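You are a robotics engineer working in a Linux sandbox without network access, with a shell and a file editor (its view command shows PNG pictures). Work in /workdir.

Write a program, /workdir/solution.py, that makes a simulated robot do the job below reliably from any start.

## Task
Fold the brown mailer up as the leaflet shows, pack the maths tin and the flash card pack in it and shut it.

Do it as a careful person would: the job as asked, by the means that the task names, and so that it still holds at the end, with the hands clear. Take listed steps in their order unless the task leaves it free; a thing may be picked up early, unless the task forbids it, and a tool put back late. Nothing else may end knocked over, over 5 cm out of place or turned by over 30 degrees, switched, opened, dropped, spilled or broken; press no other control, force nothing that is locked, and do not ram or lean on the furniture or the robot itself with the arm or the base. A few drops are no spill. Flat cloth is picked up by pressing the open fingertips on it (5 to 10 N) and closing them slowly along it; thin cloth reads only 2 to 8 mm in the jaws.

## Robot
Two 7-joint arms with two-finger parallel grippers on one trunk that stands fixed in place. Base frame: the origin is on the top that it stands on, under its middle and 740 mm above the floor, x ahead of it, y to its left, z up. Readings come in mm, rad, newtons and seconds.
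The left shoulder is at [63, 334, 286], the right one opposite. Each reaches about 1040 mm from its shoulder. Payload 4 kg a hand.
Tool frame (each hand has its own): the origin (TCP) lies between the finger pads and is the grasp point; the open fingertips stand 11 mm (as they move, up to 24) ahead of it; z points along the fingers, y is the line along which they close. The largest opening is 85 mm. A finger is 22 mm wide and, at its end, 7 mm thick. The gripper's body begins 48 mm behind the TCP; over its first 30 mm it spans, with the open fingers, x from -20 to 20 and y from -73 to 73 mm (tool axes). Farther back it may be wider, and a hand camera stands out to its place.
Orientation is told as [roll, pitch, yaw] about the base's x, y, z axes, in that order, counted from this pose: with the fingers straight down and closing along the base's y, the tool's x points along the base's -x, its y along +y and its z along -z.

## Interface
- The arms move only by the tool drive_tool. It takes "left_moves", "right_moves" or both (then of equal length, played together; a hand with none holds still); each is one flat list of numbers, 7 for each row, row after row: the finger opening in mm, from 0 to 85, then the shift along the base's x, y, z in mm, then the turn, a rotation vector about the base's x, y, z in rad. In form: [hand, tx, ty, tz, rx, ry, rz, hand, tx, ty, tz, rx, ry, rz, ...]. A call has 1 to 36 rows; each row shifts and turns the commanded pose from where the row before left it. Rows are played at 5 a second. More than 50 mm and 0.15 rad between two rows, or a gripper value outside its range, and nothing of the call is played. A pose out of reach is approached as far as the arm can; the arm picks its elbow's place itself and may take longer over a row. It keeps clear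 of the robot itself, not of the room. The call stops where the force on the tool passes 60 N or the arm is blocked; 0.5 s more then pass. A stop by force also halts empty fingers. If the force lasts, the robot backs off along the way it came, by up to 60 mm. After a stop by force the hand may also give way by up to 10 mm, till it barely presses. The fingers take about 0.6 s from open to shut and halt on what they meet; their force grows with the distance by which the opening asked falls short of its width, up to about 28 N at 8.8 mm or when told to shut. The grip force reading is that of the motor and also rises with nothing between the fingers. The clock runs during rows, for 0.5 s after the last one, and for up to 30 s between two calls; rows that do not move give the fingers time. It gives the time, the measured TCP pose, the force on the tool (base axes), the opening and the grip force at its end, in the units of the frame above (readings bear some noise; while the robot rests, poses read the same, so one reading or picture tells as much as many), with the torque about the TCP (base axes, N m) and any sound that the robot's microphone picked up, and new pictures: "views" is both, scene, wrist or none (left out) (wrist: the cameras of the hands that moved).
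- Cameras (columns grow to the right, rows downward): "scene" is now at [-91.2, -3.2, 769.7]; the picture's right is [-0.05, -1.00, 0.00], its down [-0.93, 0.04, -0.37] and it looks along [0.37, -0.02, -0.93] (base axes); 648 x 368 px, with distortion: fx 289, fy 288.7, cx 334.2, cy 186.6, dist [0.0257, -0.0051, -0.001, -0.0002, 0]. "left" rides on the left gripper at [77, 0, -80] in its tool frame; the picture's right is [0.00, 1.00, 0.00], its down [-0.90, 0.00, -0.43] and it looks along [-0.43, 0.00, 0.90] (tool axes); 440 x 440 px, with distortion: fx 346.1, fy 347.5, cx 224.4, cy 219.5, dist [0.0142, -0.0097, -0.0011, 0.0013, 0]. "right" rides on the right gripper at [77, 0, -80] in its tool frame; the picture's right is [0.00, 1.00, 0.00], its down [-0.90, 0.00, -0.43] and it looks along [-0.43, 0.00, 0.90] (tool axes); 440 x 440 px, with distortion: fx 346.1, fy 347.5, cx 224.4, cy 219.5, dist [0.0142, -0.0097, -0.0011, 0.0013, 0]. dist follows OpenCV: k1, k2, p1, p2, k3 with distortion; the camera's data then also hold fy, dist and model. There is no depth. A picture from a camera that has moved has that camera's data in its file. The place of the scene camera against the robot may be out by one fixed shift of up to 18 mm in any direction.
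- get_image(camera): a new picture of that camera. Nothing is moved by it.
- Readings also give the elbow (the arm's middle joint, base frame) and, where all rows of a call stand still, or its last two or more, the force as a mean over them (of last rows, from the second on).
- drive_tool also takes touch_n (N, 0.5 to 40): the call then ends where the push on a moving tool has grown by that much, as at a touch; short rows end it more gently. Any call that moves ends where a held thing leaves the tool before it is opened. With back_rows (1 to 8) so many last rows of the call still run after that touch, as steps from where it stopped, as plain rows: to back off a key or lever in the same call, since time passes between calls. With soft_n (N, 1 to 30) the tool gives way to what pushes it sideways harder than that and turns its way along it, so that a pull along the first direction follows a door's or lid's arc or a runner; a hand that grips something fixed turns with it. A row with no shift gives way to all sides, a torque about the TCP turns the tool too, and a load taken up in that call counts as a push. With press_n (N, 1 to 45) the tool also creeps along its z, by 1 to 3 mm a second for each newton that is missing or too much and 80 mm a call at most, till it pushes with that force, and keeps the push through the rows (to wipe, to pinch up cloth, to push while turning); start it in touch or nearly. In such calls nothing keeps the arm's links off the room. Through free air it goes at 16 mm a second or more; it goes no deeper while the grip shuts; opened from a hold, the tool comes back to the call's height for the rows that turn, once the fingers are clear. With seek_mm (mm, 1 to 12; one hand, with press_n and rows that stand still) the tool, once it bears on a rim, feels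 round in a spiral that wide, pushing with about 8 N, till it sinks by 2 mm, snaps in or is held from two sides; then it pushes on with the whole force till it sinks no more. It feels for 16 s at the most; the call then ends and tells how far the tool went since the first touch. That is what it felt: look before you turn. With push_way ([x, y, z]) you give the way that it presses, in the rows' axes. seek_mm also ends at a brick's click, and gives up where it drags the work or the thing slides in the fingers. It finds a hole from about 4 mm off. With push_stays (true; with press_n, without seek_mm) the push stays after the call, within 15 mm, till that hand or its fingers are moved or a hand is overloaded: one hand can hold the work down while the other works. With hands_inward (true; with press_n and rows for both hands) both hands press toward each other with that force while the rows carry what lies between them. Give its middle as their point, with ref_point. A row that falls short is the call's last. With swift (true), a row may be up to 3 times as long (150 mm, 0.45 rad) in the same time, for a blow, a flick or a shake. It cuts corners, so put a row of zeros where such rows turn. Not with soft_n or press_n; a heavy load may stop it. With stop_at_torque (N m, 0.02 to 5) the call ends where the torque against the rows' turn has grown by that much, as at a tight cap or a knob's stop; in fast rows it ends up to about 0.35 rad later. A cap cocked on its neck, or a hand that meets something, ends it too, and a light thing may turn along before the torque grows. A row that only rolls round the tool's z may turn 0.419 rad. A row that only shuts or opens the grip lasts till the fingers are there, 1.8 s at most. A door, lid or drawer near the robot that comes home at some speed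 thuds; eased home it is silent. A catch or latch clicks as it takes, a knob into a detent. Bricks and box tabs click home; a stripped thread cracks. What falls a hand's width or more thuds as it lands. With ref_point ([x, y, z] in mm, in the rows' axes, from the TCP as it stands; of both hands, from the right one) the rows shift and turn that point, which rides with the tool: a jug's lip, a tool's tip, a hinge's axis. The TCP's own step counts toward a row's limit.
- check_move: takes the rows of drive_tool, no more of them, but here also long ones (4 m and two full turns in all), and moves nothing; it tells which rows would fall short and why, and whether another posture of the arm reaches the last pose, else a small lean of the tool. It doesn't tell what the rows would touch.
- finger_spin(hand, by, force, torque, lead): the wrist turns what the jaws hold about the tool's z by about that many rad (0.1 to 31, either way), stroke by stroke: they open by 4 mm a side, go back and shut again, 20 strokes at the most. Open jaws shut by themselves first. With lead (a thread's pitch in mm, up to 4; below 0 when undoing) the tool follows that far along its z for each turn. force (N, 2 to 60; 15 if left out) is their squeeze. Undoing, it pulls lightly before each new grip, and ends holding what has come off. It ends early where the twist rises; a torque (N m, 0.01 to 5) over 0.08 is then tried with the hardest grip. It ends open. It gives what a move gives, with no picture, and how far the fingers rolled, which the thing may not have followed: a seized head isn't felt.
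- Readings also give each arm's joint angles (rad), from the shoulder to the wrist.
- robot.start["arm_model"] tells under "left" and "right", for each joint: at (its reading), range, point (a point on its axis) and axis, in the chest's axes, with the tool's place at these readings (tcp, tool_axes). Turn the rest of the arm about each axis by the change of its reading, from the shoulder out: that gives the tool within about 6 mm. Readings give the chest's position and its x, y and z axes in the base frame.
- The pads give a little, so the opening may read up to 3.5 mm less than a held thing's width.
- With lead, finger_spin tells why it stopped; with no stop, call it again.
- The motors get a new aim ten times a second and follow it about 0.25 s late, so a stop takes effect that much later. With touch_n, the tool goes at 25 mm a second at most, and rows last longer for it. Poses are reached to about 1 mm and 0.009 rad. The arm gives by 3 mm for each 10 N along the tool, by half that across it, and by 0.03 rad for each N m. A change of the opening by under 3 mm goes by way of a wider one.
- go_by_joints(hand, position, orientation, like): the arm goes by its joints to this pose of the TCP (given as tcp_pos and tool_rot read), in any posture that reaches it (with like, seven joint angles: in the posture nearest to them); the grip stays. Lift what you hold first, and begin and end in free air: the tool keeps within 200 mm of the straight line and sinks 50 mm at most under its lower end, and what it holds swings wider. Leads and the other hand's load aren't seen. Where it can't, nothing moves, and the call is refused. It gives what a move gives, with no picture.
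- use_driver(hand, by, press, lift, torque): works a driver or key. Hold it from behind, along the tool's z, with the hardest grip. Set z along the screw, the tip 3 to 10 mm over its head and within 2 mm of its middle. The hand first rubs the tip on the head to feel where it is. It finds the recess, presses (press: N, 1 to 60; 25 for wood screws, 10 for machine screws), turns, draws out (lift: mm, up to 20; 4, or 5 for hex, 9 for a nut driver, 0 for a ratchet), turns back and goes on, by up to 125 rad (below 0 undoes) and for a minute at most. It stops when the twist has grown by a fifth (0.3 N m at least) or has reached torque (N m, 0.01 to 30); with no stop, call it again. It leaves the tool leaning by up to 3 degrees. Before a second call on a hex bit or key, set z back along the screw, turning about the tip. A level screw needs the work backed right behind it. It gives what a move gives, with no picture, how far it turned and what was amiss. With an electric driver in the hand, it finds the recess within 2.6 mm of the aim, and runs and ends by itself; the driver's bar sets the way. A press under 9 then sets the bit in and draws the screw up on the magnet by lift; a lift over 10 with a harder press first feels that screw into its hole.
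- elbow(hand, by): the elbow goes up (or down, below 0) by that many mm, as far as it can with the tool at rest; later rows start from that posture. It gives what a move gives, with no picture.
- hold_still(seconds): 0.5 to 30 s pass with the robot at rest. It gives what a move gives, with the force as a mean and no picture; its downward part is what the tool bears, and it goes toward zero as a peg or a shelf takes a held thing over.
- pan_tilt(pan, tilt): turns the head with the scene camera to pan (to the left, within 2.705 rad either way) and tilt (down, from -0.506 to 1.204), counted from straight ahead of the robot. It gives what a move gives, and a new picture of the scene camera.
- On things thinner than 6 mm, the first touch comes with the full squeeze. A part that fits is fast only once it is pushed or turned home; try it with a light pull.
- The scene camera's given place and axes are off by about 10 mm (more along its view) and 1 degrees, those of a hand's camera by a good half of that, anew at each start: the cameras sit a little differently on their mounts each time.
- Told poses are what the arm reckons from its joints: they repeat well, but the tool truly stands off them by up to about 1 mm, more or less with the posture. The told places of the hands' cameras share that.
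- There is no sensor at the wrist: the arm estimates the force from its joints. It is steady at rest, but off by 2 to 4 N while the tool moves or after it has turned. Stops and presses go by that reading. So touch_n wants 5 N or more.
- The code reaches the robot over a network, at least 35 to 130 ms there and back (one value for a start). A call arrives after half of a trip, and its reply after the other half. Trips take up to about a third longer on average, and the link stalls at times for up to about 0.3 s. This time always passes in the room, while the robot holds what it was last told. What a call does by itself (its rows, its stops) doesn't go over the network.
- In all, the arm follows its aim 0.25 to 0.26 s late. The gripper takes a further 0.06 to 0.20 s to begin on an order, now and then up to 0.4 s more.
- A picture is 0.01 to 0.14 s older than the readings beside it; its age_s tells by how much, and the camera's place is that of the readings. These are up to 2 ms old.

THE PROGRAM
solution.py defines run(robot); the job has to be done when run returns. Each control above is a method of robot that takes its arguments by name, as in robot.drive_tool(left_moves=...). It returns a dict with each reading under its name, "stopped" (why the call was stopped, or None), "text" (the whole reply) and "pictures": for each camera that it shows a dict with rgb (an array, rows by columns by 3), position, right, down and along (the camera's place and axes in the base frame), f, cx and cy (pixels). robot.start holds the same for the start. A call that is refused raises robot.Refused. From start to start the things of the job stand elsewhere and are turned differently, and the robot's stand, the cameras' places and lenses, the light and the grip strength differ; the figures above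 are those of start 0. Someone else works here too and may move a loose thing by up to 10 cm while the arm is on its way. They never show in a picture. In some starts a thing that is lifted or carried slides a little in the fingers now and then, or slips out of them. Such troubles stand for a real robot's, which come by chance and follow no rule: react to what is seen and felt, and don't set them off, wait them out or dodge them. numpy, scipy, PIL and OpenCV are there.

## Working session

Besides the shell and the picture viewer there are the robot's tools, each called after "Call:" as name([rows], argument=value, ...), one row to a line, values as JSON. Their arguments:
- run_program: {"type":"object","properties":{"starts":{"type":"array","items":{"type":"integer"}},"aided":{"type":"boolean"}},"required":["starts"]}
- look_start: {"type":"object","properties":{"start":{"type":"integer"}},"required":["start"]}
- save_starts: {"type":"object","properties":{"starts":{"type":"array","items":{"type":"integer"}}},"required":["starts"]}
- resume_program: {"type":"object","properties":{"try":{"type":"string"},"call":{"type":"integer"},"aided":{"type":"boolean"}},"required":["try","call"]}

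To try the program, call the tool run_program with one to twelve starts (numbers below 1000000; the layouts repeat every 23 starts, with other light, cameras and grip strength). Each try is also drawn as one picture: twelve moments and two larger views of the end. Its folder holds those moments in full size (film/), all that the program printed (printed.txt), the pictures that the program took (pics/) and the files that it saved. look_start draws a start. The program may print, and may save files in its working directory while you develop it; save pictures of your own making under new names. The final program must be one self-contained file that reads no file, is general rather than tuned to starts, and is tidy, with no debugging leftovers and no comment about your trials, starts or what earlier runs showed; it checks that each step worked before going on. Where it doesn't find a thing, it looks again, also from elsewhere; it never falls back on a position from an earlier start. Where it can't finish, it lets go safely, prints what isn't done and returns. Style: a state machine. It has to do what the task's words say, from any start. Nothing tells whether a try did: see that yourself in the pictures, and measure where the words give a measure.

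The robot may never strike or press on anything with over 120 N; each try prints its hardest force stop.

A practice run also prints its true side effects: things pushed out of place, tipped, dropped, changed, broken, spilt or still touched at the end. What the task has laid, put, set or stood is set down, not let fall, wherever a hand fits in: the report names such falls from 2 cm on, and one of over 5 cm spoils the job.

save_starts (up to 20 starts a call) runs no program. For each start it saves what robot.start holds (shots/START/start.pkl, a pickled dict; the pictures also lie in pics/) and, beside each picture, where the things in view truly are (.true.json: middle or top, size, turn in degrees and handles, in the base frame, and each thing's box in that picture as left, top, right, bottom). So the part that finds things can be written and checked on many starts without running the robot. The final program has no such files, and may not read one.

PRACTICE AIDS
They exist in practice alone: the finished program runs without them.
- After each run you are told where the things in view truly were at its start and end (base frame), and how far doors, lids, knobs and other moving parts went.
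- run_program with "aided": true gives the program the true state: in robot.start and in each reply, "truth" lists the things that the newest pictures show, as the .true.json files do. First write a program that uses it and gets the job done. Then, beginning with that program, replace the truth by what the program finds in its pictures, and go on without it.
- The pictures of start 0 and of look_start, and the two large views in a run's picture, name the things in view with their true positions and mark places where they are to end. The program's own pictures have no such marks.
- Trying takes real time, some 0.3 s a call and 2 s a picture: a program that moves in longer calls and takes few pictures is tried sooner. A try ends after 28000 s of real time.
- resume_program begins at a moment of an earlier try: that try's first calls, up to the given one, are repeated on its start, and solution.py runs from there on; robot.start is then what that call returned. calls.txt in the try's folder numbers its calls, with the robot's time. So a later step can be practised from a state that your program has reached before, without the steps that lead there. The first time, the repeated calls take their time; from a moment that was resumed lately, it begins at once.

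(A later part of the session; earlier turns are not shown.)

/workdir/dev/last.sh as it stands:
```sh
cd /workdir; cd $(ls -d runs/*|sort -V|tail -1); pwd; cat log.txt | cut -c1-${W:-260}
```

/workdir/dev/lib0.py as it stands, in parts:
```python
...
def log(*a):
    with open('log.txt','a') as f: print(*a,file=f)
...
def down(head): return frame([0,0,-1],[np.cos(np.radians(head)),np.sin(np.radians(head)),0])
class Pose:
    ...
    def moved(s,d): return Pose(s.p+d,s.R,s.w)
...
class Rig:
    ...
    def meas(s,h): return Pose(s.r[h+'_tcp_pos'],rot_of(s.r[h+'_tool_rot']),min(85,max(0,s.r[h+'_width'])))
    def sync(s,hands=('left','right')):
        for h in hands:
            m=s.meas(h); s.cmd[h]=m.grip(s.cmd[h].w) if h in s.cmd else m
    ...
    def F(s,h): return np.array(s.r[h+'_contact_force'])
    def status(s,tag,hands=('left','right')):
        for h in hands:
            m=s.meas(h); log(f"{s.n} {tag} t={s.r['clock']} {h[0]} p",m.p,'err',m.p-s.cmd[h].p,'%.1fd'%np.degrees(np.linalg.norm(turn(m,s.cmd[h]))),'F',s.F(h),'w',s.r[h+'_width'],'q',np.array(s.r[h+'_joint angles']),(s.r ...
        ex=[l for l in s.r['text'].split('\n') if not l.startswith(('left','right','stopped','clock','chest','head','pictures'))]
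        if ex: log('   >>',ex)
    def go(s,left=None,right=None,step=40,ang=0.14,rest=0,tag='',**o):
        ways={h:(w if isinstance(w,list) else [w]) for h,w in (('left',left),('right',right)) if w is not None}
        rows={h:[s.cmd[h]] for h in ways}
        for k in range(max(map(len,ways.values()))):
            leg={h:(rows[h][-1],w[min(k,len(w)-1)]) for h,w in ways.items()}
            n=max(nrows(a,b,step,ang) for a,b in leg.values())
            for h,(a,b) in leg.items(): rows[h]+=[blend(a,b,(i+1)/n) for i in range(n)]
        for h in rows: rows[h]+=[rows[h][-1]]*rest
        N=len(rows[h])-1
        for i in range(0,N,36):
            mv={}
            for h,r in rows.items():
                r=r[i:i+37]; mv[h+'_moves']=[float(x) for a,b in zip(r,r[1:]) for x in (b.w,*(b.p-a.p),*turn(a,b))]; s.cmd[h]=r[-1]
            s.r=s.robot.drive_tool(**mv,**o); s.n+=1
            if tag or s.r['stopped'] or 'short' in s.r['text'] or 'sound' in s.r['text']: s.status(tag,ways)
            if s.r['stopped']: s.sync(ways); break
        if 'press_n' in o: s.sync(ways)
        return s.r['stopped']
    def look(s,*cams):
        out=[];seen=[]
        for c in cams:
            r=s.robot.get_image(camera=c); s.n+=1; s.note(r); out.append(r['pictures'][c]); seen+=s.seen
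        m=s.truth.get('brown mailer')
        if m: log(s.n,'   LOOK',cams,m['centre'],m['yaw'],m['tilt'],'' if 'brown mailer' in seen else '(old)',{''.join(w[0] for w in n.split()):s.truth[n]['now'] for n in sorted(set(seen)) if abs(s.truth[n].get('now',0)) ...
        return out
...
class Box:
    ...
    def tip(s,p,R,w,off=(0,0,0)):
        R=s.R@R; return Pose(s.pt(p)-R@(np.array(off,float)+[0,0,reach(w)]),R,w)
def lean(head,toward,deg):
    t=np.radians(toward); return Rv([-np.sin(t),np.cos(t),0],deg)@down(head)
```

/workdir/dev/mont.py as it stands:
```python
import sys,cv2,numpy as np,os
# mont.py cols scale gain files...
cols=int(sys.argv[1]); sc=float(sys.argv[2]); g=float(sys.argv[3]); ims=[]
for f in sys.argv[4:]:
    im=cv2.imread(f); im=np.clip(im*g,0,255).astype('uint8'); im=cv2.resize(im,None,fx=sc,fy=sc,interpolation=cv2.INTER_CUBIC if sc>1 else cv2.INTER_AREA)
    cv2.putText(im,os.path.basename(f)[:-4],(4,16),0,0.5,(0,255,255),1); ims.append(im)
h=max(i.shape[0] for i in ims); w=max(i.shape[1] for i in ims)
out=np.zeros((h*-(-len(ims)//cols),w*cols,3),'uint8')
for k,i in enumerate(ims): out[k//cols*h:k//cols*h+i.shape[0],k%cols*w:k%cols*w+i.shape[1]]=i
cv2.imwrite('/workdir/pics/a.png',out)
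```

Call:
run_program(starts=[4], aided=true)

```text
start 4: the program ran to its end; ended at 110 s after 67 calls; force stops 0; side effects: kit box is still touched; kit box back is still touched; picture: runs/007_start4/film.png
truly, at the start (base frame, mm): brown mailer middle [196.0, -13.0, 2.0], turned 78.0 degrees; maths tin middle [194.0, -336.0, 9.0], turned -101.0 degrees; brown mailer inside top [192.0, -12.0, 3.0], turned 78.0 degrees; flash card pack middle [193.0, 400.0, 9.0], turned -164.0 degrees; brown mailer left front ear middle [263.0, -165.0, 2.0], turned to -0.0 degrees (shut 90.0, open 0.0); brown mailer right front ear middle [319.0, 99.0, 2.0], turned to -0.0 degrees (shut 90.0, open 0.0); brown mailer right inner wall middle [240.0, 192.0, 2.0], turned to 0.0 degrees (shut 90.0, open 0.0); brown mailer front wall middle [292.0, -33.0, 2.0], turned to 0.0 degrees (shut 90.0, open 0.0); brown mailer right wall top middle [232.0, 158.0, 2.0], turned to 0.0 degrees (shut 90.0, open 0.0); brown mailer right outer wall middle [225.0, 124.0, 2.0], turned to 0.0 degrees (shut 90.0, open 0.0)
truly, at the end (base frame, mm): brown mailer middle [195.0, -14.0, 2.0], turned 78.0 degrees; maths tin middle [194.0, -337.0, 9.0], turned -101.0 degrees; flash card pack middle [193.0, 400.0, 9.0], turned -164.0 degrees; brown mailer back wall middle [99.0, 7.0, 2.0], turned to 0.0 degrees (shut 90.0, open 0.0); brown mailer front wall middle [291.0, -34.0, 2.0], turned to -0.0 degrees (shut 90.0, open 0.0); brown mailer left back ear middle [73.0, -126.0, 2.0], turned to 0.0 degrees (shut 90.0, open 0.0); brown mailer left front ear middle [262.0, -166.0, 2.0], turned to 0.0 degrees (shut 90.0, open 0.0); brown mailer left outer wall middle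 [166.0, -151.0, 2.0], turned to 0.9 degrees (shut 90.0, open 0.0); brown mailer lid middle [5.0, 27.0, 2.0], turned to -0.0 degrees (shut 90.0, open 0.0); brown mailer left wall top middle [159.0, -185.0, 3.0], turned to -0.1 degrees (shut 90.0, open 0.0); brown mailer right back ear middle [129.0, 138.0, 2.0], turned to 0.0 degrees (shut 90.0, open 0.0); brown mailer left lid wing middle [-22.0, -91.0, 2.0], turned to 0.0 degrees (shut 90.0, open 0.0); brown mailer right front ear middle [318.0, 98.0, 2.0], turned to 0.0 degrees (shut 90.0, open 0.0); brown mailer right outer wall middle [224.0, 123.0, 2.0], turned to 0.0 degrees (shut 90.0, open 0.0); brown mailer left inner wall middle [152.0, -218.0, 3.0], turned to -0.0 degrees (shut 90.0, open 0.0); brown mailer right lid wing middle [29.0, 145.0, 2.0], turned to -0.0 degrees (shut 90.0, open 0.0)
truly, parts that move: brown mailer left front ear turns from 90 (shut) to 0 (open) degrees: -0 at the start, -0 to -0 on the way, 0 at the end; brown mailer right front ear turns from 90 (shut) to 0 (open) degrees: -0 at the start, -0 to -0 on the way, 0 at the end; brown mailer right inner wall turns from 90 (shut) to 0 (open) degrees: 0 at the start, 0 to 0 on the way, 0 at the end; brown mailer front wall turns from 90 (shut) to 0 (open) degrees: 0 at the start, 0 to 5.4 on the way, -0 at the end; brown mailer right wall top turns from 90 (shut) to 0 (open) degrees: 0 at the start, 0 to 0 on the way, 0 at the end; brown mailer right outer wall turns from 90 (shut) to 0 (open) degrees: 0 at the start, 0 to 0 on the way, 0 at the end; brown mailer left outer wall turns from 90 (shut) to 0 (open) degrees: 0 at the start, 0 to 0.9 on the way, 0.9 at the end; brown mailer left wall top turns from 90 (shut) to 0 (open) degrees: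 0 at the start, -0.2 to 0 on the way, -0.1 at the end
```

```bash
W=110 . /workdir/dev/last.sh; python3 /workdir/dev/mont.py 4 1 1.1 $(ls pics/*.png | tail -n +4 | sed -n 'p;n')
```

```text
/workdir/runs/007_start4
3 hold t=10.8 l p [131.3 -25.1  26.4] err [-0.8 -0.1  6.9] 0.1d F [ 1.7  2.3 19.8] w 31.2 q [ 0.9  0.8 -0.7  2
5 x t=13.8 r p [332.4 -68.2  23.9] err [-0.7 -0.5  0.1] 0.2d F [2.2 7.6 7.1] w 0.0 q [ 0.6  0.7 -0.2  2.1  0.3
6 push t=16.0 r p [327.7 -66.8  24.2] err [ 4.4 -1.2  0.4] 0.7d F [8.5 4.  6.1] w 0.0 q [ 0.7  0.6 -0.2  2.1  
7 lift t=18.4 r p [326.1 -66.8  33. ] err [ 3.6 -1.4 -0.9] 0.9d F [11.1  5.8  3.2] w 0.0 q [ 0.7  0.6 -0.2  2.
8    LOOK ('right',) [195.0, -13.0, 3.0] 78.0 1  {'bw': 1.0, 'fw': 5.0}
10    LOOK ('right',) [195.0, -13.0, 2.0] 78.0 0  {'fw': 0.5}
13 xt t=26.2 r p [337.9 -69.2  25.5] err [ 0.9 -0.7  1. ] 0.2d F [2.6 7.8 8.4] w 0.0 q [ 0.4  0.7 -0.3  2.   0
14 push t=28.6 r p [327.7 -67.1  25.4] err [ 0.5 -0.6  0.9] 0.2d F [3.1 5.7 9. ] w 0.0 q [ 0.4  0.7 -0.3  2.  
15 lift t=30.9 r p [326.3 -67.   34.1] err [-0.1 -0.7 -0.5] 0.2d F [0.8 7.3 6.1] w 0.0 q [ 0.4  0.7 -0.3  2.  
16    LOOK ('right',) [195.0, -13.0, 2.0] 78.0 0  {}
18    LOOK ('right',) [195.0, -13.0, 2.0] 78.0 0  {}
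21 back t=40.9 r p [329.2 -67.4  23.9] err [-0.  -0.5  0.1] 0.1d F [3.5 5.5 6.1] w 0.0 q [ 0.4  0.7 -0.6  2.1 
22 push t=42.7 r p [322.2 -65.7  23.8] err [ 0.8 -0.5  0. ] 0.2d F [3.8 5.8 6.9] w 0.0 q [ 0.4  0.7 -0.6  2.1 
23 lift t=45.1 r p [321.5 -66.1  33. ] err [ 1.  -1.1 -1.2] 0.2d F [4.6 5.7 2.6] w 0.0 q [ 0.4  0.7 -0.6  2.1 
24    LOOK ('right',) [195.0, -13.0, 3.0] 78.0 1  {'bw': 1.1, 'fw': 4.5}
26    LOOK ('right',) [195.0, -13.0, 2.0] 78.0 0  {'fw': 0.6, 'low': 0.8}
29 backt t=52.9 r p [324.9 -67.   24.5] err [-0.2 -1.  -0.2] 0.0d F [1.5 5.3 4.4] w 0.0 q [ 0.7  0.7 -0.3  2.2
30 push t=54.7 r p [318.1 -65.8  24.3] err [ 0.9 -1.5 -0.4] 0.2d F [4.9 6.2 3.8] w 0.0 q [ 0.7  0.7 -0.3  2.2 
31 lift t=57.1 r p [317.5 -65.7  34.3] err [ 1.2 -1.6 -0.8] 0.2d F [4.6 4.9 2.2] w 0.0 q [ 0.7  0.6 -0.4  2.2 
32    LOOK ('right',) [195.0, -13.0, 3.0] 78.0 1  {'bw': 1.3, 'fw': 5.1}
34    LOOK ('right',) [195.0, -13.0, 2.0] 78.0 0  {'fw': 0.5, 'low': 0.9}
37 pad t=64.8 r p [281.8 -57.4  14.1] err [ 0.1 -0.6 -0.5] 0.2d F [2.6 7.1 6.8] w 85.2 q [ 0.4  0.7 -0.6  2.1 
38 push t=66.6 r p [275.2 -55.9  14.1] err [ 0.4 -0.6 -0.5] 0.2d F [4.2 4.7 3.7] w 85.2 q [ 0.5  0.7 -0.6  2.1
39 lift t=69.0 r p [274.7 -55.9  24.2] err [ 0.8 -0.8 -1. ] 0.2d F [3.4 5.1 2.3] w 85.2 q [ 0.4  0.7 -0.6  2.1
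40    LOOK ('right',) [195.0, -13.0, 3.0] 78.0 1  {'bw': 1.3, 'fw': 5.2}
42    LOOK ('right',) [195.0, -14.0, 2.0] 78.0 0  {'fw': 0.5, 'low': 0.3}
45 pad t=76.8 r p [281.4 -56.8  13.9] err [-0.3 -0.  -0.7] 0.3d F [1.9 6.  6.4] w 85.2 q [ 0.4  0.7 -0.6  2.1 
46 push t=78.8 r p [275.1 -55.6  13.6] err [ 2.2 -0.7 -1. ] 0.3d F [7.  4.9 5.8] w 85.2 q [ 0.5  0.7 -0.6  2.1
47 lift t=81.2 r p [274.7 -55.4  23.5] err [ 2.7 -0.7 -1.4] 0.1d F [7.8 5.  1.2] w 85.2 q [ 0.4  0.7 -0.6  2.1
48    LOOK ('right',) [195.0, -14.0, 3.0] 78.0 1  {'bw': 1.1, 'fw': 5.4}
50    LOOK ('right',) [195.0, -14.0, 2.0] 78.0 0  {'fw': 0.5, 'low': 0.9}
53 pad15 t=88.7 r p [285.2 -57.6  22.5] err [ 0.2 -0.1 -0.8] 0.3d F [1.7 4.7 7.3] w 85.2 q [ 0.2  0.9 -0.7  2.
54 push t=90.5 r p [278.  -56.2  22.4] err [ 0.8 -0.4 -0.9] 0.4d F [5.3 4.5 7.4] w 85.2 q [ 0.2  0.9 -0.7  2. 
55 lift t=92.9 r p [277.6 -56.1  32. ] err [ 1.3 -0.5 -1.7] 0.3d F [5.9 6.4 2.5] w 85.2 q [ 0.2  0.8 -0.8  2. 
56    LOOK ('right',) [195.0, -14.0, 3.0] 78.0 1  {'bw': 1.2, 'fw': 5.0}
58    LOOK ('right',) [195.0, -14.0, 2.0] 78.0 0  {'fw': 0.5, 'low': 0.9}
61 pad30 t=100.7 r p [292.7 -59.6  32.6] err [ 0.9 -0.7  0.1] 0.6d F [3.4 4.5 8.2] w 85.6 q [ 0.   1.  -0.9  1
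62 push t=102.5 r p [285.3 -57.4  32.7] err [ 1.3 -0.1  0.2] 0.8d F [5.5 5.2 9.2] w 85.6 q [ 0.   1.  -0.9  1.
63 lift t=104.9 r p [282.8 -58.   41.5] err [-0.3 -0.9 -1.4] 0.3d F [2.1 5.8 4.4] w 85.2 q [ 0.   1.  -0.9  1.
64    LOOK ('right',) [195.0, -14.0, 2.0] 78.0 0  {'low': 0.9}
66    LOOK ('right',) [195.0, -14.0, 2.0] 78.0 0  {'low': 0.9}
```

View /workdir/pics/a.png

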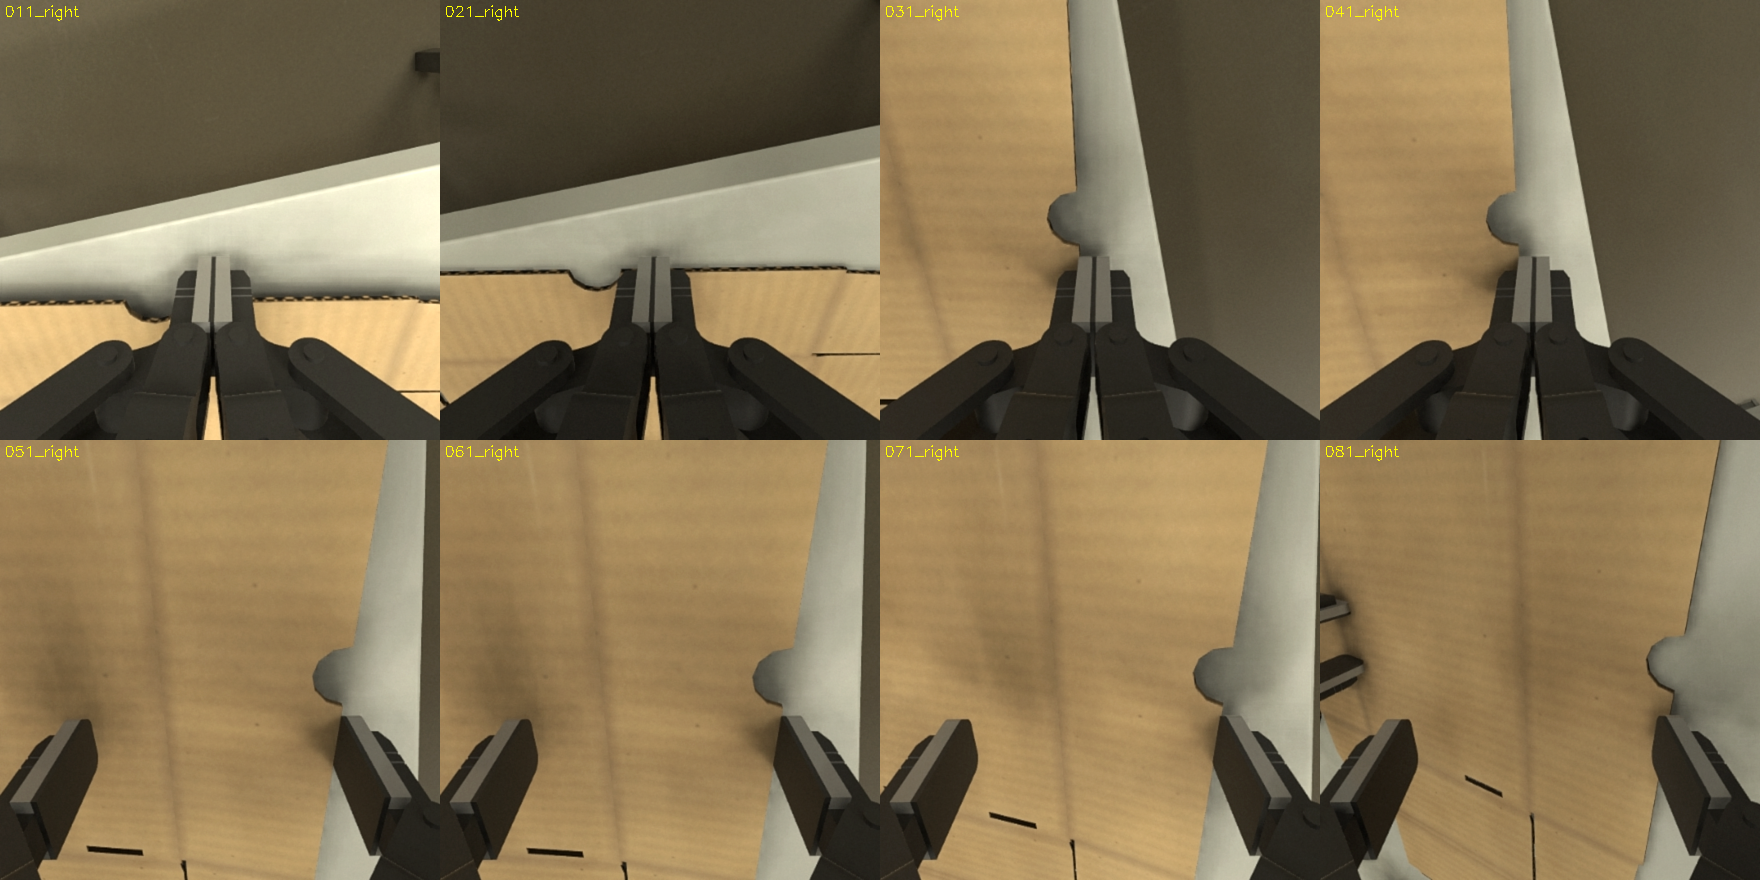

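```bash
cd /workdir; cat dev/lib0.py > solution.py; cat >> solution.py <<'EOF'
def run(robot):
    g=Rig(robot); B=Box(196,-13,-12)
    g.go(left=[Pose([400,250,300],down(-90),85),Pose([400,250,300],down(-120),85)],right=[Pose([400,-200,300],down(90),85),Pose([380,-100,100],down(0),85)])
    H=lambda z:B.tip([-20,40,z],lean(180,150,10),0)
    g.go(left=[H(100),H(10)]); g.go(left=H(-3),step=4,rest=2,tag='hold')
    R=lean(-90,0,0)
    def arc(a,r,dz=0): a=np.radians(a); return B.tip([66.5+r*np.cos(a),25,dz+r*np.sin(a)],R,0,(0,7,0))
    r=60
    g.go(right=[arc(0,72).moved([0,0,30]),arc(0,72).moved([0,0,5])]); g.go(right=arc(0,68),step=3,rest=2)
    g.go(right=arc(0,r),step=2,rest=2,tag='push')
    g.go(right=[arc(a,r) for a in (3,6,10,15,20,25)]+[arc(30,58,-2)],step=2,rest=2,tag='lift'); g.look('right')
    g.go(right=arc(20,80),step=5); g.look('right')
    g.go(right=[arc(0,80),arc(0,70,1),arc(0,55,1)],step=5,tag='under'); g.look('right')
    R=lean(-90,0,25)
    for A in (45,70,90,110,130):
        g.go(right=[arc(a,45,3) for a in np.linspace(10,A,8)],step=5,rest=3,tag='to%d'%A); g.look('right')
        g.go(right=[arc(a,50,3) for a in np.linspace(A,10,8)]+[arc(5,75)],step=10,rest=3,tag='free'); g.look('right')
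    robot.hold_still(seconds=10); g.look('right')
    robot.hold_still(seconds=30); g.look('right','scene')
EOF
```

```text
(no output)
```

Call:
run_program(starts=[4], aided=true)

```text
start 4: the program ran to its end; ended at 116 s after 37 calls; force stops 1, the hardest at 60 N; side effects: kit box is still touched; picture: runs/008_start4/film.png
truly, at the start (base frame, mm): brown mailer middle [196.0, -13.0, 2.0], turned 78.0 degrees; maths tin middle [194.0, -336.0, 9.0], turned -101.0 degrees; brown mailer inside top [192.0, -12.0, 3.0], turned 78.0 degrees; flash card pack middle [193.0, 400.0, 9.0], turned -164.0 degrees; brown mailer left front ear middle [263.0, -165.0, 2.0], turned to -0.0 degrees (shut 90.0, open 0.0); brown mailer right front ear middle [319.0, 99.0, 2.0], turned to -0.0 degrees (shut 90.0, open 0.0); brown mailer right inner wall middle [240.0, 192.0, 2.0], turned to 0.0 degrees (shut 90.0, open 0.0); brown mailer front wall middle [292.0, -33.0, 2.0], turned to 0.0 degrees (shut 90.0, open 0.0); brown mailer right wall top middle [232.0, 158.0, 2.0], turned to 0.0 degrees (shut 90.0, open 0.0); brown mailer right outer wall middle [225.0, 124.0, 2.0], turned to 0.0 degrees (shut 90.0, open 0.0)
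truly, at the end (base frame, mm): brown mailer middle [192.0, -12.0, 2.0], turned 78.0 degrees; maths tin middle [194.0, -337.0, 9.0], turned -101.0 degrees; flash card pack middle [193.0, 400.0, 9.0], turned -164.0 degrees; brown mailer front wall middle [287.0, -33.0, 2.0], turned to 0.0 degrees (shut 90.0, open 0.0); brown mailer back wall middle [96.0, 8.0, 2.0], turned to 0.0 degrees (shut 90.0, open 0.0); brown mailer right outer wall middle [221.0, 125.0, 2.0], turned to 0.1 degrees (shut 90.0, open 0.0); brown mailer right back ear middle [125.0, 140.0, 2.0], turned to 0.0 degrees (shut 90.0, open 0.0); brown mailer right front ear middle [315.0, 99.0, 2.0], turned to 0.0 degrees (shut 90.0, open 0.0); brown mailer right wall top middle [228.0, 159.0, 2.0], turned to -0.0 degrees (shut 90.0, open 0.0); brown mailer right inner wall middle [236.0, 192.0, 2.0], turned to -0.0 degrees (shut 90.0, open 0.0); brown mailer left front ear middle [258.0, -164.0, 2.0], turned to -0.0 degrees (shut 90.0, open 0.0); brown mailer lid middle [2.0, 29.0, 2.0], turned to -0.0 degrees (shut 90.0, open 0.0); brown mailer left outer wall middle [162.0, -149.0, 2.0], turned to 0.1 degrees (shut 90.0, open 0.0); brown mailer right lid wing middle [25.0, 147.0, 2.0], turned to 0.0 degrees (shut 90.0, open 0.0); brown mailer left back ear middle [69.0, -124.0, 2.0], turned to 0.0 degrees (shut 90.0, open 0.0); brown mailer left wall top middle [155.0, -183.0, 2.0], turned to -0.0 degrees (shut 90.0, open 0.0)
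truly, parts that move: brown mailer left front ear turns from 90 (shut) to 0 (open) degrees: -0 at the start, -0 to -0 on the way, -0 at the end; brown mailer right front ear turns from 90 (shut) to 0 (open) degrees: -0 at the start, -0 to -0 on the way, 0 at the end; brown mailer right inner wall turns from 90 (shut) to 0 (open) degrees: 0 at the start, 0 to 0 on the way, -0 at the end; brown mailer front wall turns from 90 (shut) to 0 (open) degrees: 0 at the start, 0 to 0.5 on the way, 0 at the end; brown mailer right wall top turns from 90 (shut) to 0 (open) degrees: 0 at the start, 0 to 0 on the way, -0 at the end; brown mailer right outer wall turns from 90 (shut) to 0 (open) degrees: 0 at the start, 0 to 0.2 on the way, 0.1 at the end; brown mailer left outer wall turns from 90 (shut) to 0 (open) degrees: 0 at the start, 0 to 0.1 on the way, 0.1 at the end; brown mailer left wall top turns from 90 (shut) to 0 (open) degrees: 0 at the start, 0 to 0 on the way, -0 at the end
```

```bash
W=130 . /workdir/dev/last.sh; python3 /workdir/dev/mont.py 4 .7 1.1 $(ls pics/*.png | tail -n 8)
```

```text
/workdir/runs/008_start4
3 hold t=10.7 l p [182.2  33.4  27.7] err [0.5 0.4 7.3] 0.4d F [ 0.3  0.8 29.6] w 0.0 q [ 1.   0.6 -0.3  2.4  1.6  0.3  0.5] 
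6 push t=17.5 r p [333.1 -17.7  24. ] err [ 1.3 -1.4  0.2] 0.3d F [5.5 2.4 6.4] w 0.0 q [ 1.   0.7  0.2  2.  -0.2  0.5 -2.4] 
7 lift t=22.3 r p [321.2 -15.4  50. ] err [-1.  -1.1 -0.8] 0.2d F [0.2 4.9 3.4] w 0.0 q [ 1.   0.6  0.2  2.  -0.2  0.6 -2.4] 
8    LOOK ('right',) [196.0, -13.0, 2.0] 78.0 0  {}
10    LOOK ('right',) [196.0, -13.0, 2.0] 78.0 0  {}
11 under t=27.2 r p [331.6 -18.   24.5] err [ 4.7 -2.7 -0.3] 0.8d F [12.1  1.7  2.6] w 0.0 q [ 1.   0.7  0.2  2.  -0.3  0.5 -2.4] 
12    LOOK ('right',) [196.0, -13.0, 2.0] 78.0 0  {'fw': 0.5}
13 to45 t=28.6 r p [333.6 -18.7  26.5] err [ 20.2  -6.3 -26.9] 14.5d F [0.4 5.3 4.7] w 0.0 q [ 0.8  0.7  0.1  1.9 -0.3  0.7 -2.2] 
   >> ['stops so far: 1, the hardest at 60 N']
14    LOOK ('right',) [192.0, -12.0, 2.0] 78.0 0  {}
15 free t=32.6 r p [355.6 -21.4  25. ] err [ 0.2 -0.1 -0.1] 0.5d F [-1.3  5.3  5.6] w 0.0 q [ 0.6  0.9  0.   1.6 -0.4  1.  -2.1] 
   >> ['stops so far: 1, the hardest at 60 N']
16    LOOK ('right',) [192.0, -12.0, 2.0] 78.0 0  {}
17 to70 t=38.1 r p [298.1  -9.2  63.9] err [ 0.8 -0.2  0. ] 0.5d F [1.  3.6 5.8] w 0.0 q [ 0.7  0.7 -0.   1.8 -0.4  1.  -2.2] 
   >> ['stops so far: 1, the hardest at 60 N']
18    LOOK ('right',) [192.0, -12.0, 2.0] 78.0 0  {}
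19 free t=41.6 r p [355.6 -21.8  24.8] err [ 0.2 -0.5 -0.3] 0.5d F [-0.1  5.6  4.7] w 0.0 q [ 0.6  0.9  0.   1.6 -0.4  1.  -2.1] 
   >> ['stops so far: 1, the hardest at 60 N']
20    LOOK ('right',) [192.0, -12.0, 2.0] 78.0 0  {}
21 to90 t=47.1 r p [283.6  -5.9  65.9] err [ 1.3 -0.1 -0.7] 0.5d F [0.2 4.1 5.3] w 0.0 q [ 0.7  0.7 -0.   1.8 -0.4  0.9 -2.2] 
   >> ['stops so far: 1, the hardest at 60 N']
22    LOOK ('right',) [192.0, -12.0, 2.0] 78.0 0  {}
23 free t=50.6 r p [356.5 -21.6  24.7] err [ 1.1 -0.3 -0.4] 0.5d F [-0.6  4.7  6.2] w 0.0 q [ 0.6  0.9  0.   1.6 -0.4  1.  -2.1] 
   >> ['stops so far: 1, the hardest at 60 N']
24    LOOK ('right',) [192.0, -12.0, 2.0] 78.0 0  {}
25 to110 t=57.5 r p [268.1  -2.9  64.2] err [ 0.9 -0.3  0.3] 0.5d F [1.2 5.5 5.6] w 0.0 q [ 0.7  0.7 -0.   1.8 -0.4  0.9 -2.2] 
   >> ['stops so far: 1, the hardest at 60 N']
26    LOOK ('right',) [192.0, -12.0, 2.0] 78.0 0  {}
27 free t=62.4 r p [357.  -21.8  24.6] err [ 1.6 -0.5 -0.5] 0.5d F [-0.6  4.6  6. ] w 0.0 q [ 0.6  0.9  0.   1.6 -0.4  1.  -2.1] 
   >> ['stops so far: 1, the hardest at 60 N']
28    LOOK ('right',) [192.0, -12.0, 2.0] 78.0 0  {}
29 to130 t=69.3 r p [255.7  -0.2  56. ] err [ 1.7 -0.4 -0.1] 0.5d F [-0.1  3.6  5.1] w 0.0 q [ 0.7  0.7 -0.   1.9 -0.4  0.9 -2.2] 
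   >> ['stops so far: 1, the hardest at 60 N']
30    LOOK ('right',) [192.0, -12.0, 2.0] 78.0 0  {}
31 free t=74.2 r p [357.  -22.3  24.8] err [ 1.6 -1.  -0.3] 0.5d F [-1.3  4.2  5.2] w 0.0 q [ 0.6  0.9  0.   1.6 -0.4  1.  -2.1] 
   >> ['stops so far: 1, the hardest at 60 N']
32    LOOK ('right',) [192.0, -12.0, 2.0] 78.0 0  {}
33    LOOK ('right',) [192.0, -12.0, 2.0] 78.0 0  {}
35    LOOK ('right', 'scene') [192.0, -12.0, 2.0] 78.0 0  {}
```

View /workdir/pics/a.png

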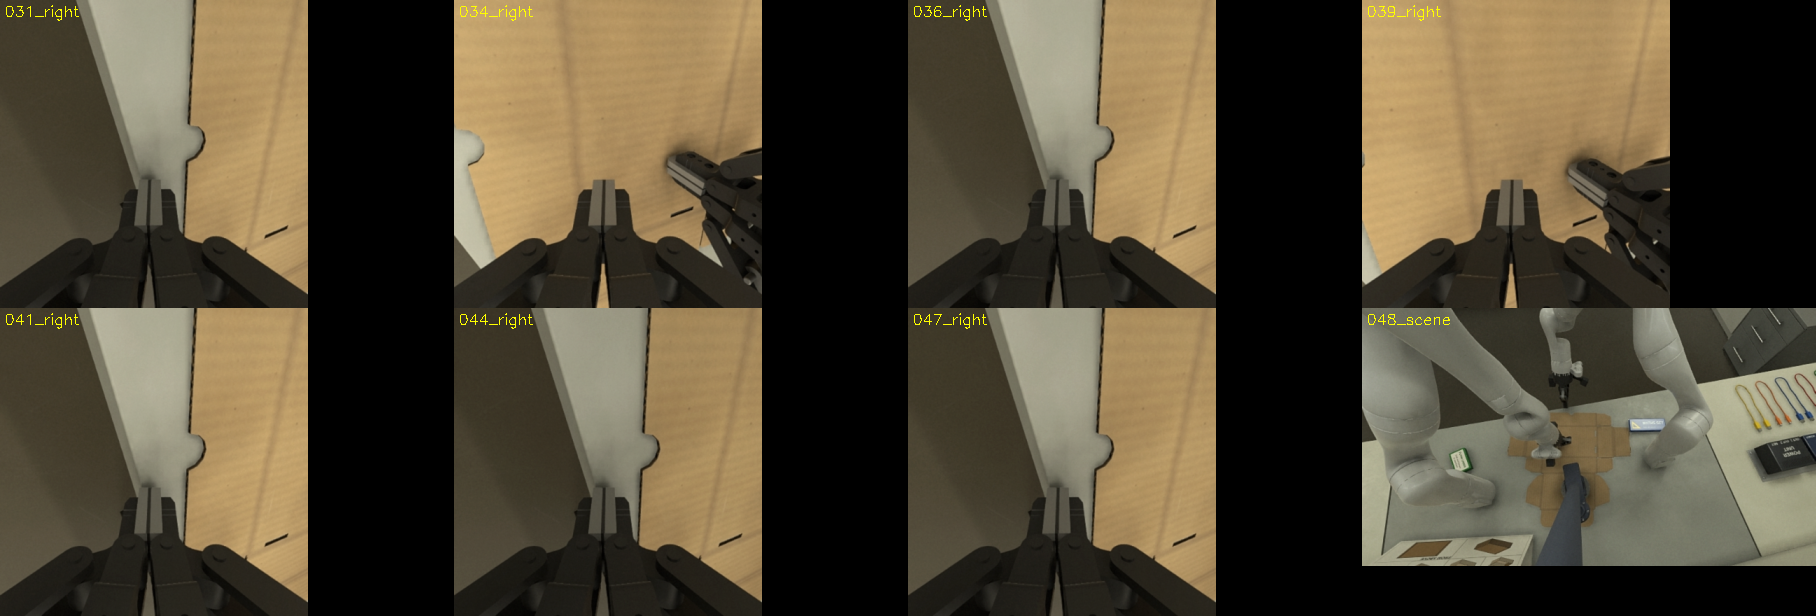

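```bash
cd /workdir; sed -i "s/('left','right','stopped','clock'/('left','right','stop','clock'/" dev/lib0.py; cat dev/lib0.py > solution.py; cat >> solution.py <<'EOF'
def run(robot):
    g=Rig(robot); B=Box(171,14,10)
    g.go(left=[Pose([400,250,300],down(-90),85),Pose([400,250,300],down(-120),85)],right=[Pose([400,-200,300],down(90),85),Pose([380,-100,100],down(90),85)])
    H=lambda z:B.tip([0,-25,z],lean(180,150,6),0)
    g.go(left=[H(100),H(10)]); g.go(left=H(-3),step=4,rest=2,tag='hold')
    for w,off in ((0,(0,-7,0)),(85,(0,42.5,0))):
      for tilt in ((-10,0,8) if w==0 else (3,10)):
        for z0,r in ((-.5,60),(-.5,58),(1,58),(0,56)):
            R=lean(90,0,tilt); z1=z0+max(0,(14 if w==0 else 7)*np.sin(np.radians(tilt)))
            def arc(a,r): a=np.radians(a); return B.tip([66.5+r*np.cos(a),-25,z1+r*np.sin(a)],R,w,off)
            g.go(right=[arc(0,72).moved([0,0,25]),arc(0,72).moved([0,0,5]),arc(0,70).moved([0,0,2]),arc(0,68),arc(0,65),arc(0,62),arc(0,r)],step=15,rest=1)
            e=g.meas('right').p-g.cmd['right'].p; F=g.F('right')
            g.go(right=[arc(a,r) for a in (2,5,8)],step=4); g.look('right')
            log(w,tilt,z0,r,'err',e,F,g.F('right'))
            g.go(right=[arc(8,75),B.tip([135,-25,30],down(90),0),B.tip([115,-25,20],down(90),0),B.tip([115,-25,3],down(90),0),B.tip([115,-25,3],down(90),0),B.tip([115,-25,30],down(90),0)],step=8)
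            c=g.truth['brown mailer']['centre']; B=Box(c[0],c[1],10)
EOF
```

```text
(no output)
```

Call:
run_program(starts=[16], aided=true)

```text
start 16: the program ran to its end; ended at 175 s after 83 calls; force stops 0; side effects: kit box is still touched; picture: runs/009_start16/film.png
truly, at the start (base frame, mm): brown mailer middle [171.0, 14.0, 2.0], turned 100.0 degrees; maths tin middle [202.0, -367.0, 9.0], turned -158.0 degrees; brown mailer inside top [167.0, 13.0, 3.0], turned 100.0 degrees; flash card pack middle [217.0, 353.0, 9.0], turned 176.0 degrees; brown mailer left front ear middle [290.0, -103.0, 2.0], turned to -0.0 degrees (shut 90.0, open 0.0); brown mailer left inner wall middle [207.0, -192.0, 2.0], turned to 0.0 degrees (shut 90.0, open 0.0); brown mailer left wall top middle [201.0, -159.0, 2.0], turned to 0.0 degrees (shut 90.0, open 0.0); brown mailer front wall middle [268.0, 30.0, 2.0], turned to 0.0 degrees (shut 90.0, open 0.0); brown mailer left outer wall middle [195.0, -124.0, 2.0], turned to 0.0 degrees (shut 90.0, open 0.0); brown mailer right front ear middle [244.0, 163.0, 2.0], turned to -0.0 degrees (shut 90.0, open 0.0); brown mailer right outer wall middle [147.0, 152.0, 2.0], turned to 0.0 degrees (shut 90.0, open 0.0); brown mailer right wall top middle [141.0, 186.0, 2.0], turned to 0.0 degrees (shut 90.0, open 0.0); brown mailer left back ear middle [99.0, -136.0, 2.0], turned to 0.0 degrees (shut 90.0, open 0.0); brown mailer right inner wall middle [136.0, 220.0, 2.0], turned to 0.0 degrees (shut 90.0, open 0.0)
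truly, at the end (base frame, mm): brown mailer middle [169.0, 11.0, 2.0], turned 99.0 degrees; maths tin middle [202.0, -367.0, 9.0], turned -158.0 degrees; flash card pack middle [217.0, 353.0, 9.0], turned 176.0 degrees; brown mailer front wall middle [265.0, 27.0, 2.0], turned to 0.0 degrees (shut 90.0, open 0.0); brown mailer back wall middle [72.0, -5.0, 2.0], turned to 0.0 degrees (shut 90.0, open 0.0); brown mailer left outer wall middle [192.0, -127.0, 2.0], turned to 0.0 degrees (shut 90.0, open 0.0); brown mailer left front ear middle [286.0, -106.0, 2.0], turned to 0.0 degrees (shut 90.0, open 0.0); brown mailer left back ear middle [95.0, -138.0, 2.0], turned to 0.0 degrees (shut 90.0, open 0.0); brown mailer left wall top middle [197.0, -162.0, 2.0], turned to -0.0 degrees (shut 90.0, open 0.0); brown mailer right front ear middle [242.0, 160.0, 2.0], turned to 0.0 degrees (shut 90.0, open 0.0); brown mailer right outer wall middle [146.0, 149.0, 2.0], turned to 0.0 degrees (shut 90.0, open 0.0); brown mailer right back ear middle [51.0, 128.0, 2.0], turned to 0.0 degrees (shut 90.0, open 0.0); brown mailer left inner wall middle [203.0, -196.0, 2.0], turned to -0.0 degrees (shut 90.0, open 0.0); brown mailer lid middle [-23.0, -21.0, 2.0], turned to -0.0 degrees (shut 90.0, open 0.0); brown mailer right wall top middle [140.0, 183.0, 2.0], turned to -0.0 degrees (shut 90.0, open 0.0); brown mailer left lid wing middle [-5.0, -140.0, 2.0], turned to 0.0 degrees (shut 90.0, open 0.0)
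truly, parts that move: brown mailer left front ear turns from 90 (shut) to 0 (open) degrees: -0 at the start, -0 to -0 on the way, 0 at the end; brown mailer left inner wall turns from 90 (shut) to 0 (open) degrees: 0 at the start, 0 to 0 on the way, -0 at the end; brown mailer left wall top turns from 90 (shut) to 0 (open) degrees: 0 at the start, 0 to 0 on the way, -0 at the end; brown mailer front wall turns from 90 (shut) to 0 (open) degrees: 0 at the start, 0 to 6.5 on the way, 0 at the end; brown mailer left outer wall turns from 90 (shut) to 0 (open) degrees: 0 at the start, 0 to 0 on the way, 0 at the end; brown mailer right front ear turns from 90 (shut) to 0 (open) degrees: -0 at the start, -0 to -0 on the way, 0 at the end; brown mailer right outer wall turns from 90 (shut) to 0 (open) degrees: 0 at the start, 0 to 0 on the way, 0 at the end; brown mailer right wall top turns from 90 (shut) to 0 (open) degrees: 0 at the start, 0 to 0 on the way, -0 at the end
```

```bash
W=130 . /workdir/dev/last.sh | tail -n +3 | sed "s/.*LOOK ('right',)//" | paste - -
```

```text
 [171.0, 13.0, 2.0] 100.0 0  {'fw': 6.2}	0 -10 -0.5 60 err [2.  0.8 0.6] [8.5 2.2 3.3] [9.7 2.8 1.2]
 [170.0, 13.0, 2.0] 100.0 0  {'fw': 6.5}	0 -10 -0.5 58 err [2.8 0.9 1. ] [10.7  1.8  1.5] [10.1  0.4 -1.5]
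 [170.0, 13.0, 2.0] 100.0 0  {}	0 -10 1 58 err [-0.4  1.   1.8] [5.3 1.4 4.7] [4.6 2.  0.7]
16  t=38.2 r p [304.   12.4  24.7] err [6.3 2.3 0. ] 0.3d F [9.3 0.9 6.3] w 0.0 q [ 1.3  0.7  0.3  2.1 -0.2  0.3  0.9] 	 [170.0, 13.0, 2.0] 100.0 0  {'fw': 4.6}
0 -10 0 56 err [6.3 2.3 0. ] [9.3 0.9 6.3] [7.6 1.6 0.5]	 [170.0, 13.0, 2.0] 100.0 0  {}
0 0 -0.5 60 err [6.9 2.8 1.2] [9.4 1.6 7.1] [5.5 0.7 1.2]	 [170.0, 13.0, 2.0] 100.0 0  {'fw': 1.3}
0 0 -0.5 58 err [6.7 3.  1.1] [6.6 1.8 7.5] [4.5 0.  1.9]	 [170.0, 13.0, 2.0] 100.0 0  {'fw': 1.0}
0 0 1 58 err [ 4.2  2.  -0.5] [3.2 1.4 4.5] [5.3 0.7 0.8]	 [170.0, 13.0, 2.0] 100.0 0  {'fw': 5.4}
0 0 0 56 err [5.5 3.1 0.7] [9.3 1.9 5.7] [10.5  1.7  0.4]	 [170.0, 13.0, 2.0] 100.0 0  {}
0 8 -0.5 60 err [3.4 2.8 0.8] [4.8 1.2 3.7] [3.8 1.5 2.7]	 [170.0, 13.0, 2.0] 100.0 0  {}
0 8 -0.5 58 err [4.7 3.5 0.8] [6.2 2.3 6.5] [3.7 1.1 1.3]	 [170.0, 13.0, 2.0] 100.0 0  {}
0 8 1 58 err [ 3.2  3.4 -0. ] [3.9 0.9 1.5] [4.  2.8 1.8]	 [170.0, 13.0, 2.0] 100.0 0  {}
0 8 0 56 err [4.  3.3 1.3] [ 7.7 -0.3  6. ] [4.2 1.1 0.5]	 [170.0, 13.0, 2.0] 100.0 0  {}
85 3 -0.5 60 err [3.  3.9 0.4] [4.4 1.4 4.5] [ 3.3  1.  -2.6]	 [170.0, 12.0, 2.0] 100.0 0  {'fw': 4.1}
85 3 -0.5 58 err [3.4 3.6 0.2] [7.2 1.7 2.4] [ 7.5  3.9 -4.2]	 [170.0, 12.0, 2.0] 100.0 0  {'fw': 4.8}
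85 3 1 58 err [ 3.6  2.9 -0.9] [7.5 0.7 2.9] [ 8.2  1.7 -5.2]	 [169.0, 11.0, 2.0] 99.0 0  {'fw': 4.7}
85 3 0 56 err [5.  3.3 0.2] [9.8 0.5 3.3] [11.6  2.2 -5.8]	 [169.0, 11.0, 2.0] 99.0 0  {}
85 10 -0.5 60 err [6.5 3.4 0.9] [12.4  2.2  5.4] [11.9  1.8 -4.8]	 [169.0, 11.0, 2.0] 99.0 0  {}
85 10 -0.5 58 err [6.7 3.8 0.5] [11.8  2.1  4.1] [12.7  2.7 -6.8]	 [169.0, 11.0, 2.0] 99.0 0  {}
85 10 1 58 err [5.2 3.6 0.2] [11.8  0.5  0.3] [11.9  0.9 -8.4]	 [168.0, 11.0, 2.0] 99.0 0  {}
85 10 0 56 err [6.8 4.3 0.5] [12.5  2.5  4.9] [14.6  2.4 -7.1]	
```

```bash
cd /workdir; python3 - <<'EOF'
s=open('dev/lib0.py').read()
s=s.replace("if not l.startswith(('left','right','stop','clock','chest','head','pictures'))]","if 'short' in l or not l.startswith(('left','right','stop','clock','chest','head','pictures'))]")
s=s.replace("if s.r['stopped']: s.sync(ways); break","if s.r['stopped'] or 'short' in s.r['text']: s.sync(ways); break")
open('dev/lib0.py','w').write(s)
EOF
cat dev/lib0.py > solution.py; cat >> solution.py <<'EOF'
def run(robot):
    g=Rig(robot); B=Box(171,14,10)
    g.go(left=[Pose([400,250,300],down(-90),85),Pose([400,250,300],down(-120),85)],right=[Pose([400,-200,300],down(90),85),Pose([380,-100,100],down(90),85)])
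    H=lambda z:B.tip([-15,-25,z],lean(180,150,6),0)
    g.go(left=[H(100),H(10)]); g.go(left=H(-3),step=4,rest=2,tag='hold')
    R=lean(90,0,0)
    def arc(a,r,dz=0): a=np.radians(a); return B.tip([66.5+r*np.cos(a),-25,dz+r*np.sin(a)],R,0,(0,-7,0))
    r=58
    g.go(right=[arc(0,72).moved([0,0,30]),arc(0,72).moved([0,0,5])]); g.go(right=arc(0,68,-.5),step=3,rest=2)
    g.go(right=arc(0,r,-.5),step=2,rest=2,tag='push')
    w=[]
    for a in (3,6,10,15,20,25,30,35,40,45):
        R=lean(90,0,a*.6); w.append(arc(a,r-max(0,a-25)*.5))
    g.go(right=w[:4],step=4,rest=2,tag='lift'); g.look('right')
    if g.truth['front wall']['now']<5: return
    g.go(right=w[4:],step=4,rest=2,tag='lift'); g.look('right')
    for A in (45,70,90,110,130):
        if A>45: g.go(right=[arc(a,50,3) for a in np.linspace(10,A,8)],step=5,rest=3,tag='to%d'%A); g.look('right')
        g.go(right=[arc(a,50,3) for a in np.linspace(A,10,8)]+[arc(5,75)],step=10,rest=3,tag='free'); g.look('right')
    robot.hold_still(seconds=10); g.look('right')
    robot.hold_still(seconds=30); g.look('right','scene')
EOF
```

```text
(no output)
```

Call:
run_program(starts=[16], aided=true)

```text
start 16: the program ran to its end; ended at 17 s after 8 calls; force stops 0; side effects: kit box is still touched; picture: runs/010_start16/film.png
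truly, at the start (base frame, mm): brown mailer middle [171.0, 14.0, 2.0], turned 100.0 degrees; maths tin middle [202.0, -367.0, 9.0], turned -158.0 degrees; brown mailer inside top [167.0, 13.0, 3.0], turned 100.0 degrees; flash card pack middle [217.0, 353.0, 9.0], turned 176.0 degrees; brown mailer left front ear middle [290.0, -103.0, 2.0], turned to -0.0 degrees (shut 90.0, open 0.0); brown mailer left inner wall middle [207.0, -192.0, 2.0], turned to 0.0 degrees (shut 90.0, open 0.0); brown mailer left wall top middle [201.0, -159.0, 2.0], turned to 0.0 degrees (shut 90.0, open 0.0); brown mailer front wall middle [268.0, 30.0, 2.0], turned to 0.0 degrees (shut 90.0, open 0.0); brown mailer left outer wall middle [195.0, -124.0, 2.0], turned to 0.0 degrees (shut 90.0, open 0.0); brown mailer right front ear middle [244.0, 163.0, 2.0], turned to -0.0 degrees (shut 90.0, open 0.0); brown mailer right outer wall middle [147.0, 152.0, 2.0], turned to 0.0 degrees (shut 90.0, open 0.0); brown mailer right wall top middle [141.0, 186.0, 2.0], turned to 0.0 degrees (shut 90.0, open 0.0); brown mailer left back ear middle [99.0, -136.0, 2.0], turned to 0.0 degrees (shut 90.0, open 0.0); brown mailer right inner wall middle [136.0, 220.0, 2.0], turned to 0.0 degrees (shut 90.0, open 0.0)
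truly, at the end (base frame, mm): brown mailer middle [171.0, 13.0, 2.0], turned 100.0 degrees; maths tin middle [202.0, -367.0, 9.0], turned -158.0 degrees; flash card pack middle [217.0, 353.0, 9.0], turned 176.0 degrees; brown mailer front wall middle [267.0, 30.0, 2.0], turned to 0.0 degrees (shut 90.0, open 0.0); brown mailer back wall middle [74.0, -3.0, 2.0], turned to 0.0 degrees (shut 90.0, open 0.0); brown mailer left outer wall middle [195.0, -125.0, 2.0], turned to 0.0 degrees (shut 90.0, open 0.0); brown mailer left front ear middle [289.0, -103.0, 2.0], turned to 0.0 degrees (shut 90.0, open 0.0); brown mailer left back ear middle [98.0, -136.0, 2.0], turned to 0.0 degrees (shut 90.0, open 0.0); brown mailer left wall top middle [201.0, -159.0, 2.0], turned to -0.0 degrees (shut 90.0, open 0.0); brown mailer right outer wall middle [147.0, 151.0, 2.0], turned to 0.0 degrees (shut 90.0, open 0.0); brown mailer right front ear middle [243.0, 162.0, 2.0], turned to 0.0 degrees (shut 90.0, open 0.0); brown mailer right back ear middle [53.0, 130.0, 2.0], turned to 0.0 degrees (shut 90.0, open 0.0); brown mailer lid middle [-21.0, -20.0, 2.0], turned to -0.0 degrees (shut 90.0, open 0.0); brown mailer left inner wall middle [206.0, -193.0, 2.0], turned to -0.0 degrees (shut 90.0, open 0.0); brown mailer right wall top middle [141.0, 186.0, 2.0], turned to -0.0 degrees (shut 90.0, open 0.0); brown mailer left lid wing middle [-2.0, -139.0, 2.0], turned to 0.0 degrees (shut 90.0, open 0.0)
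truly, parts that move: brown mailer left front ear turns from 90 (shut) to 0 (open) degrees: -0 at the start, -0 to -0 on the way, 0 at the end; brown mailer left inner wall turns from 90 (shut) to 0 (open) degrees: 0 at the start, 0 to 0 on the way, -0 at the end; brown mailer left wall top turns from 90 (shut) to 0 (open) degrees: 0 at the start, 0 to 0 on the way, -0 at the end; brown mailer front wall turns from 90 (shut) to 0 (open) degrees: 0 at the start, 0 to 0 on the way, 0 at the end; brown mailer left outer wall turns from 90 (shut) to 0 (open) degrees: 0 at the start, 0 to 0 on the way, 0 at the end; brown mailer right front ear turns from 90 (shut) to 0 (open) degrees: -0 at the start, -0 to -0 on the way, 0 at the end; brown mailer right outer wall turns from 90 (shut) to 0 (open) degrees: 0 at the start, 0 to 0 on the way, 0 at the end; brown mailer right wall top turns from 90 (shut) to 0 (open) degrees: 0 at the start, 0 to 0 on the way, -0 at the end
```

```bash
W=330 . /workdir/dev/last.sh
```

```text
/workdir/runs/010_start16
3 hold t=9.3 l p [157.2 -12.6  27.2] err [-1.  -0.2  6.5] 0.3d F [-1.4  2.8 16.5] w 0.0 q [ 1.1  0.6 -0.4  2.2  0.9  0.4  0.8] 
6 push t=14.9 r p [308.3  13.   24.4] err [3.5 0.8 1.1] 0.3d F [9.1 4.2 3.9] w 0.0 q [ 0.7  0.7 -0.3  1.9  0.4  0.5  0.4] 
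7 lift t=17.0 r p [306.4  13.3  38. ] err [-0.1  0.8  0.6] 0.2d F [3.6 0.5 1.1] w 0.0 q [ 0.6  0.8 -0.4  1.8  0.3  0.8  0.6] 
8    LOOK ('right',) [171.0, 13.0, 2.0] 100.0 0  {}
```

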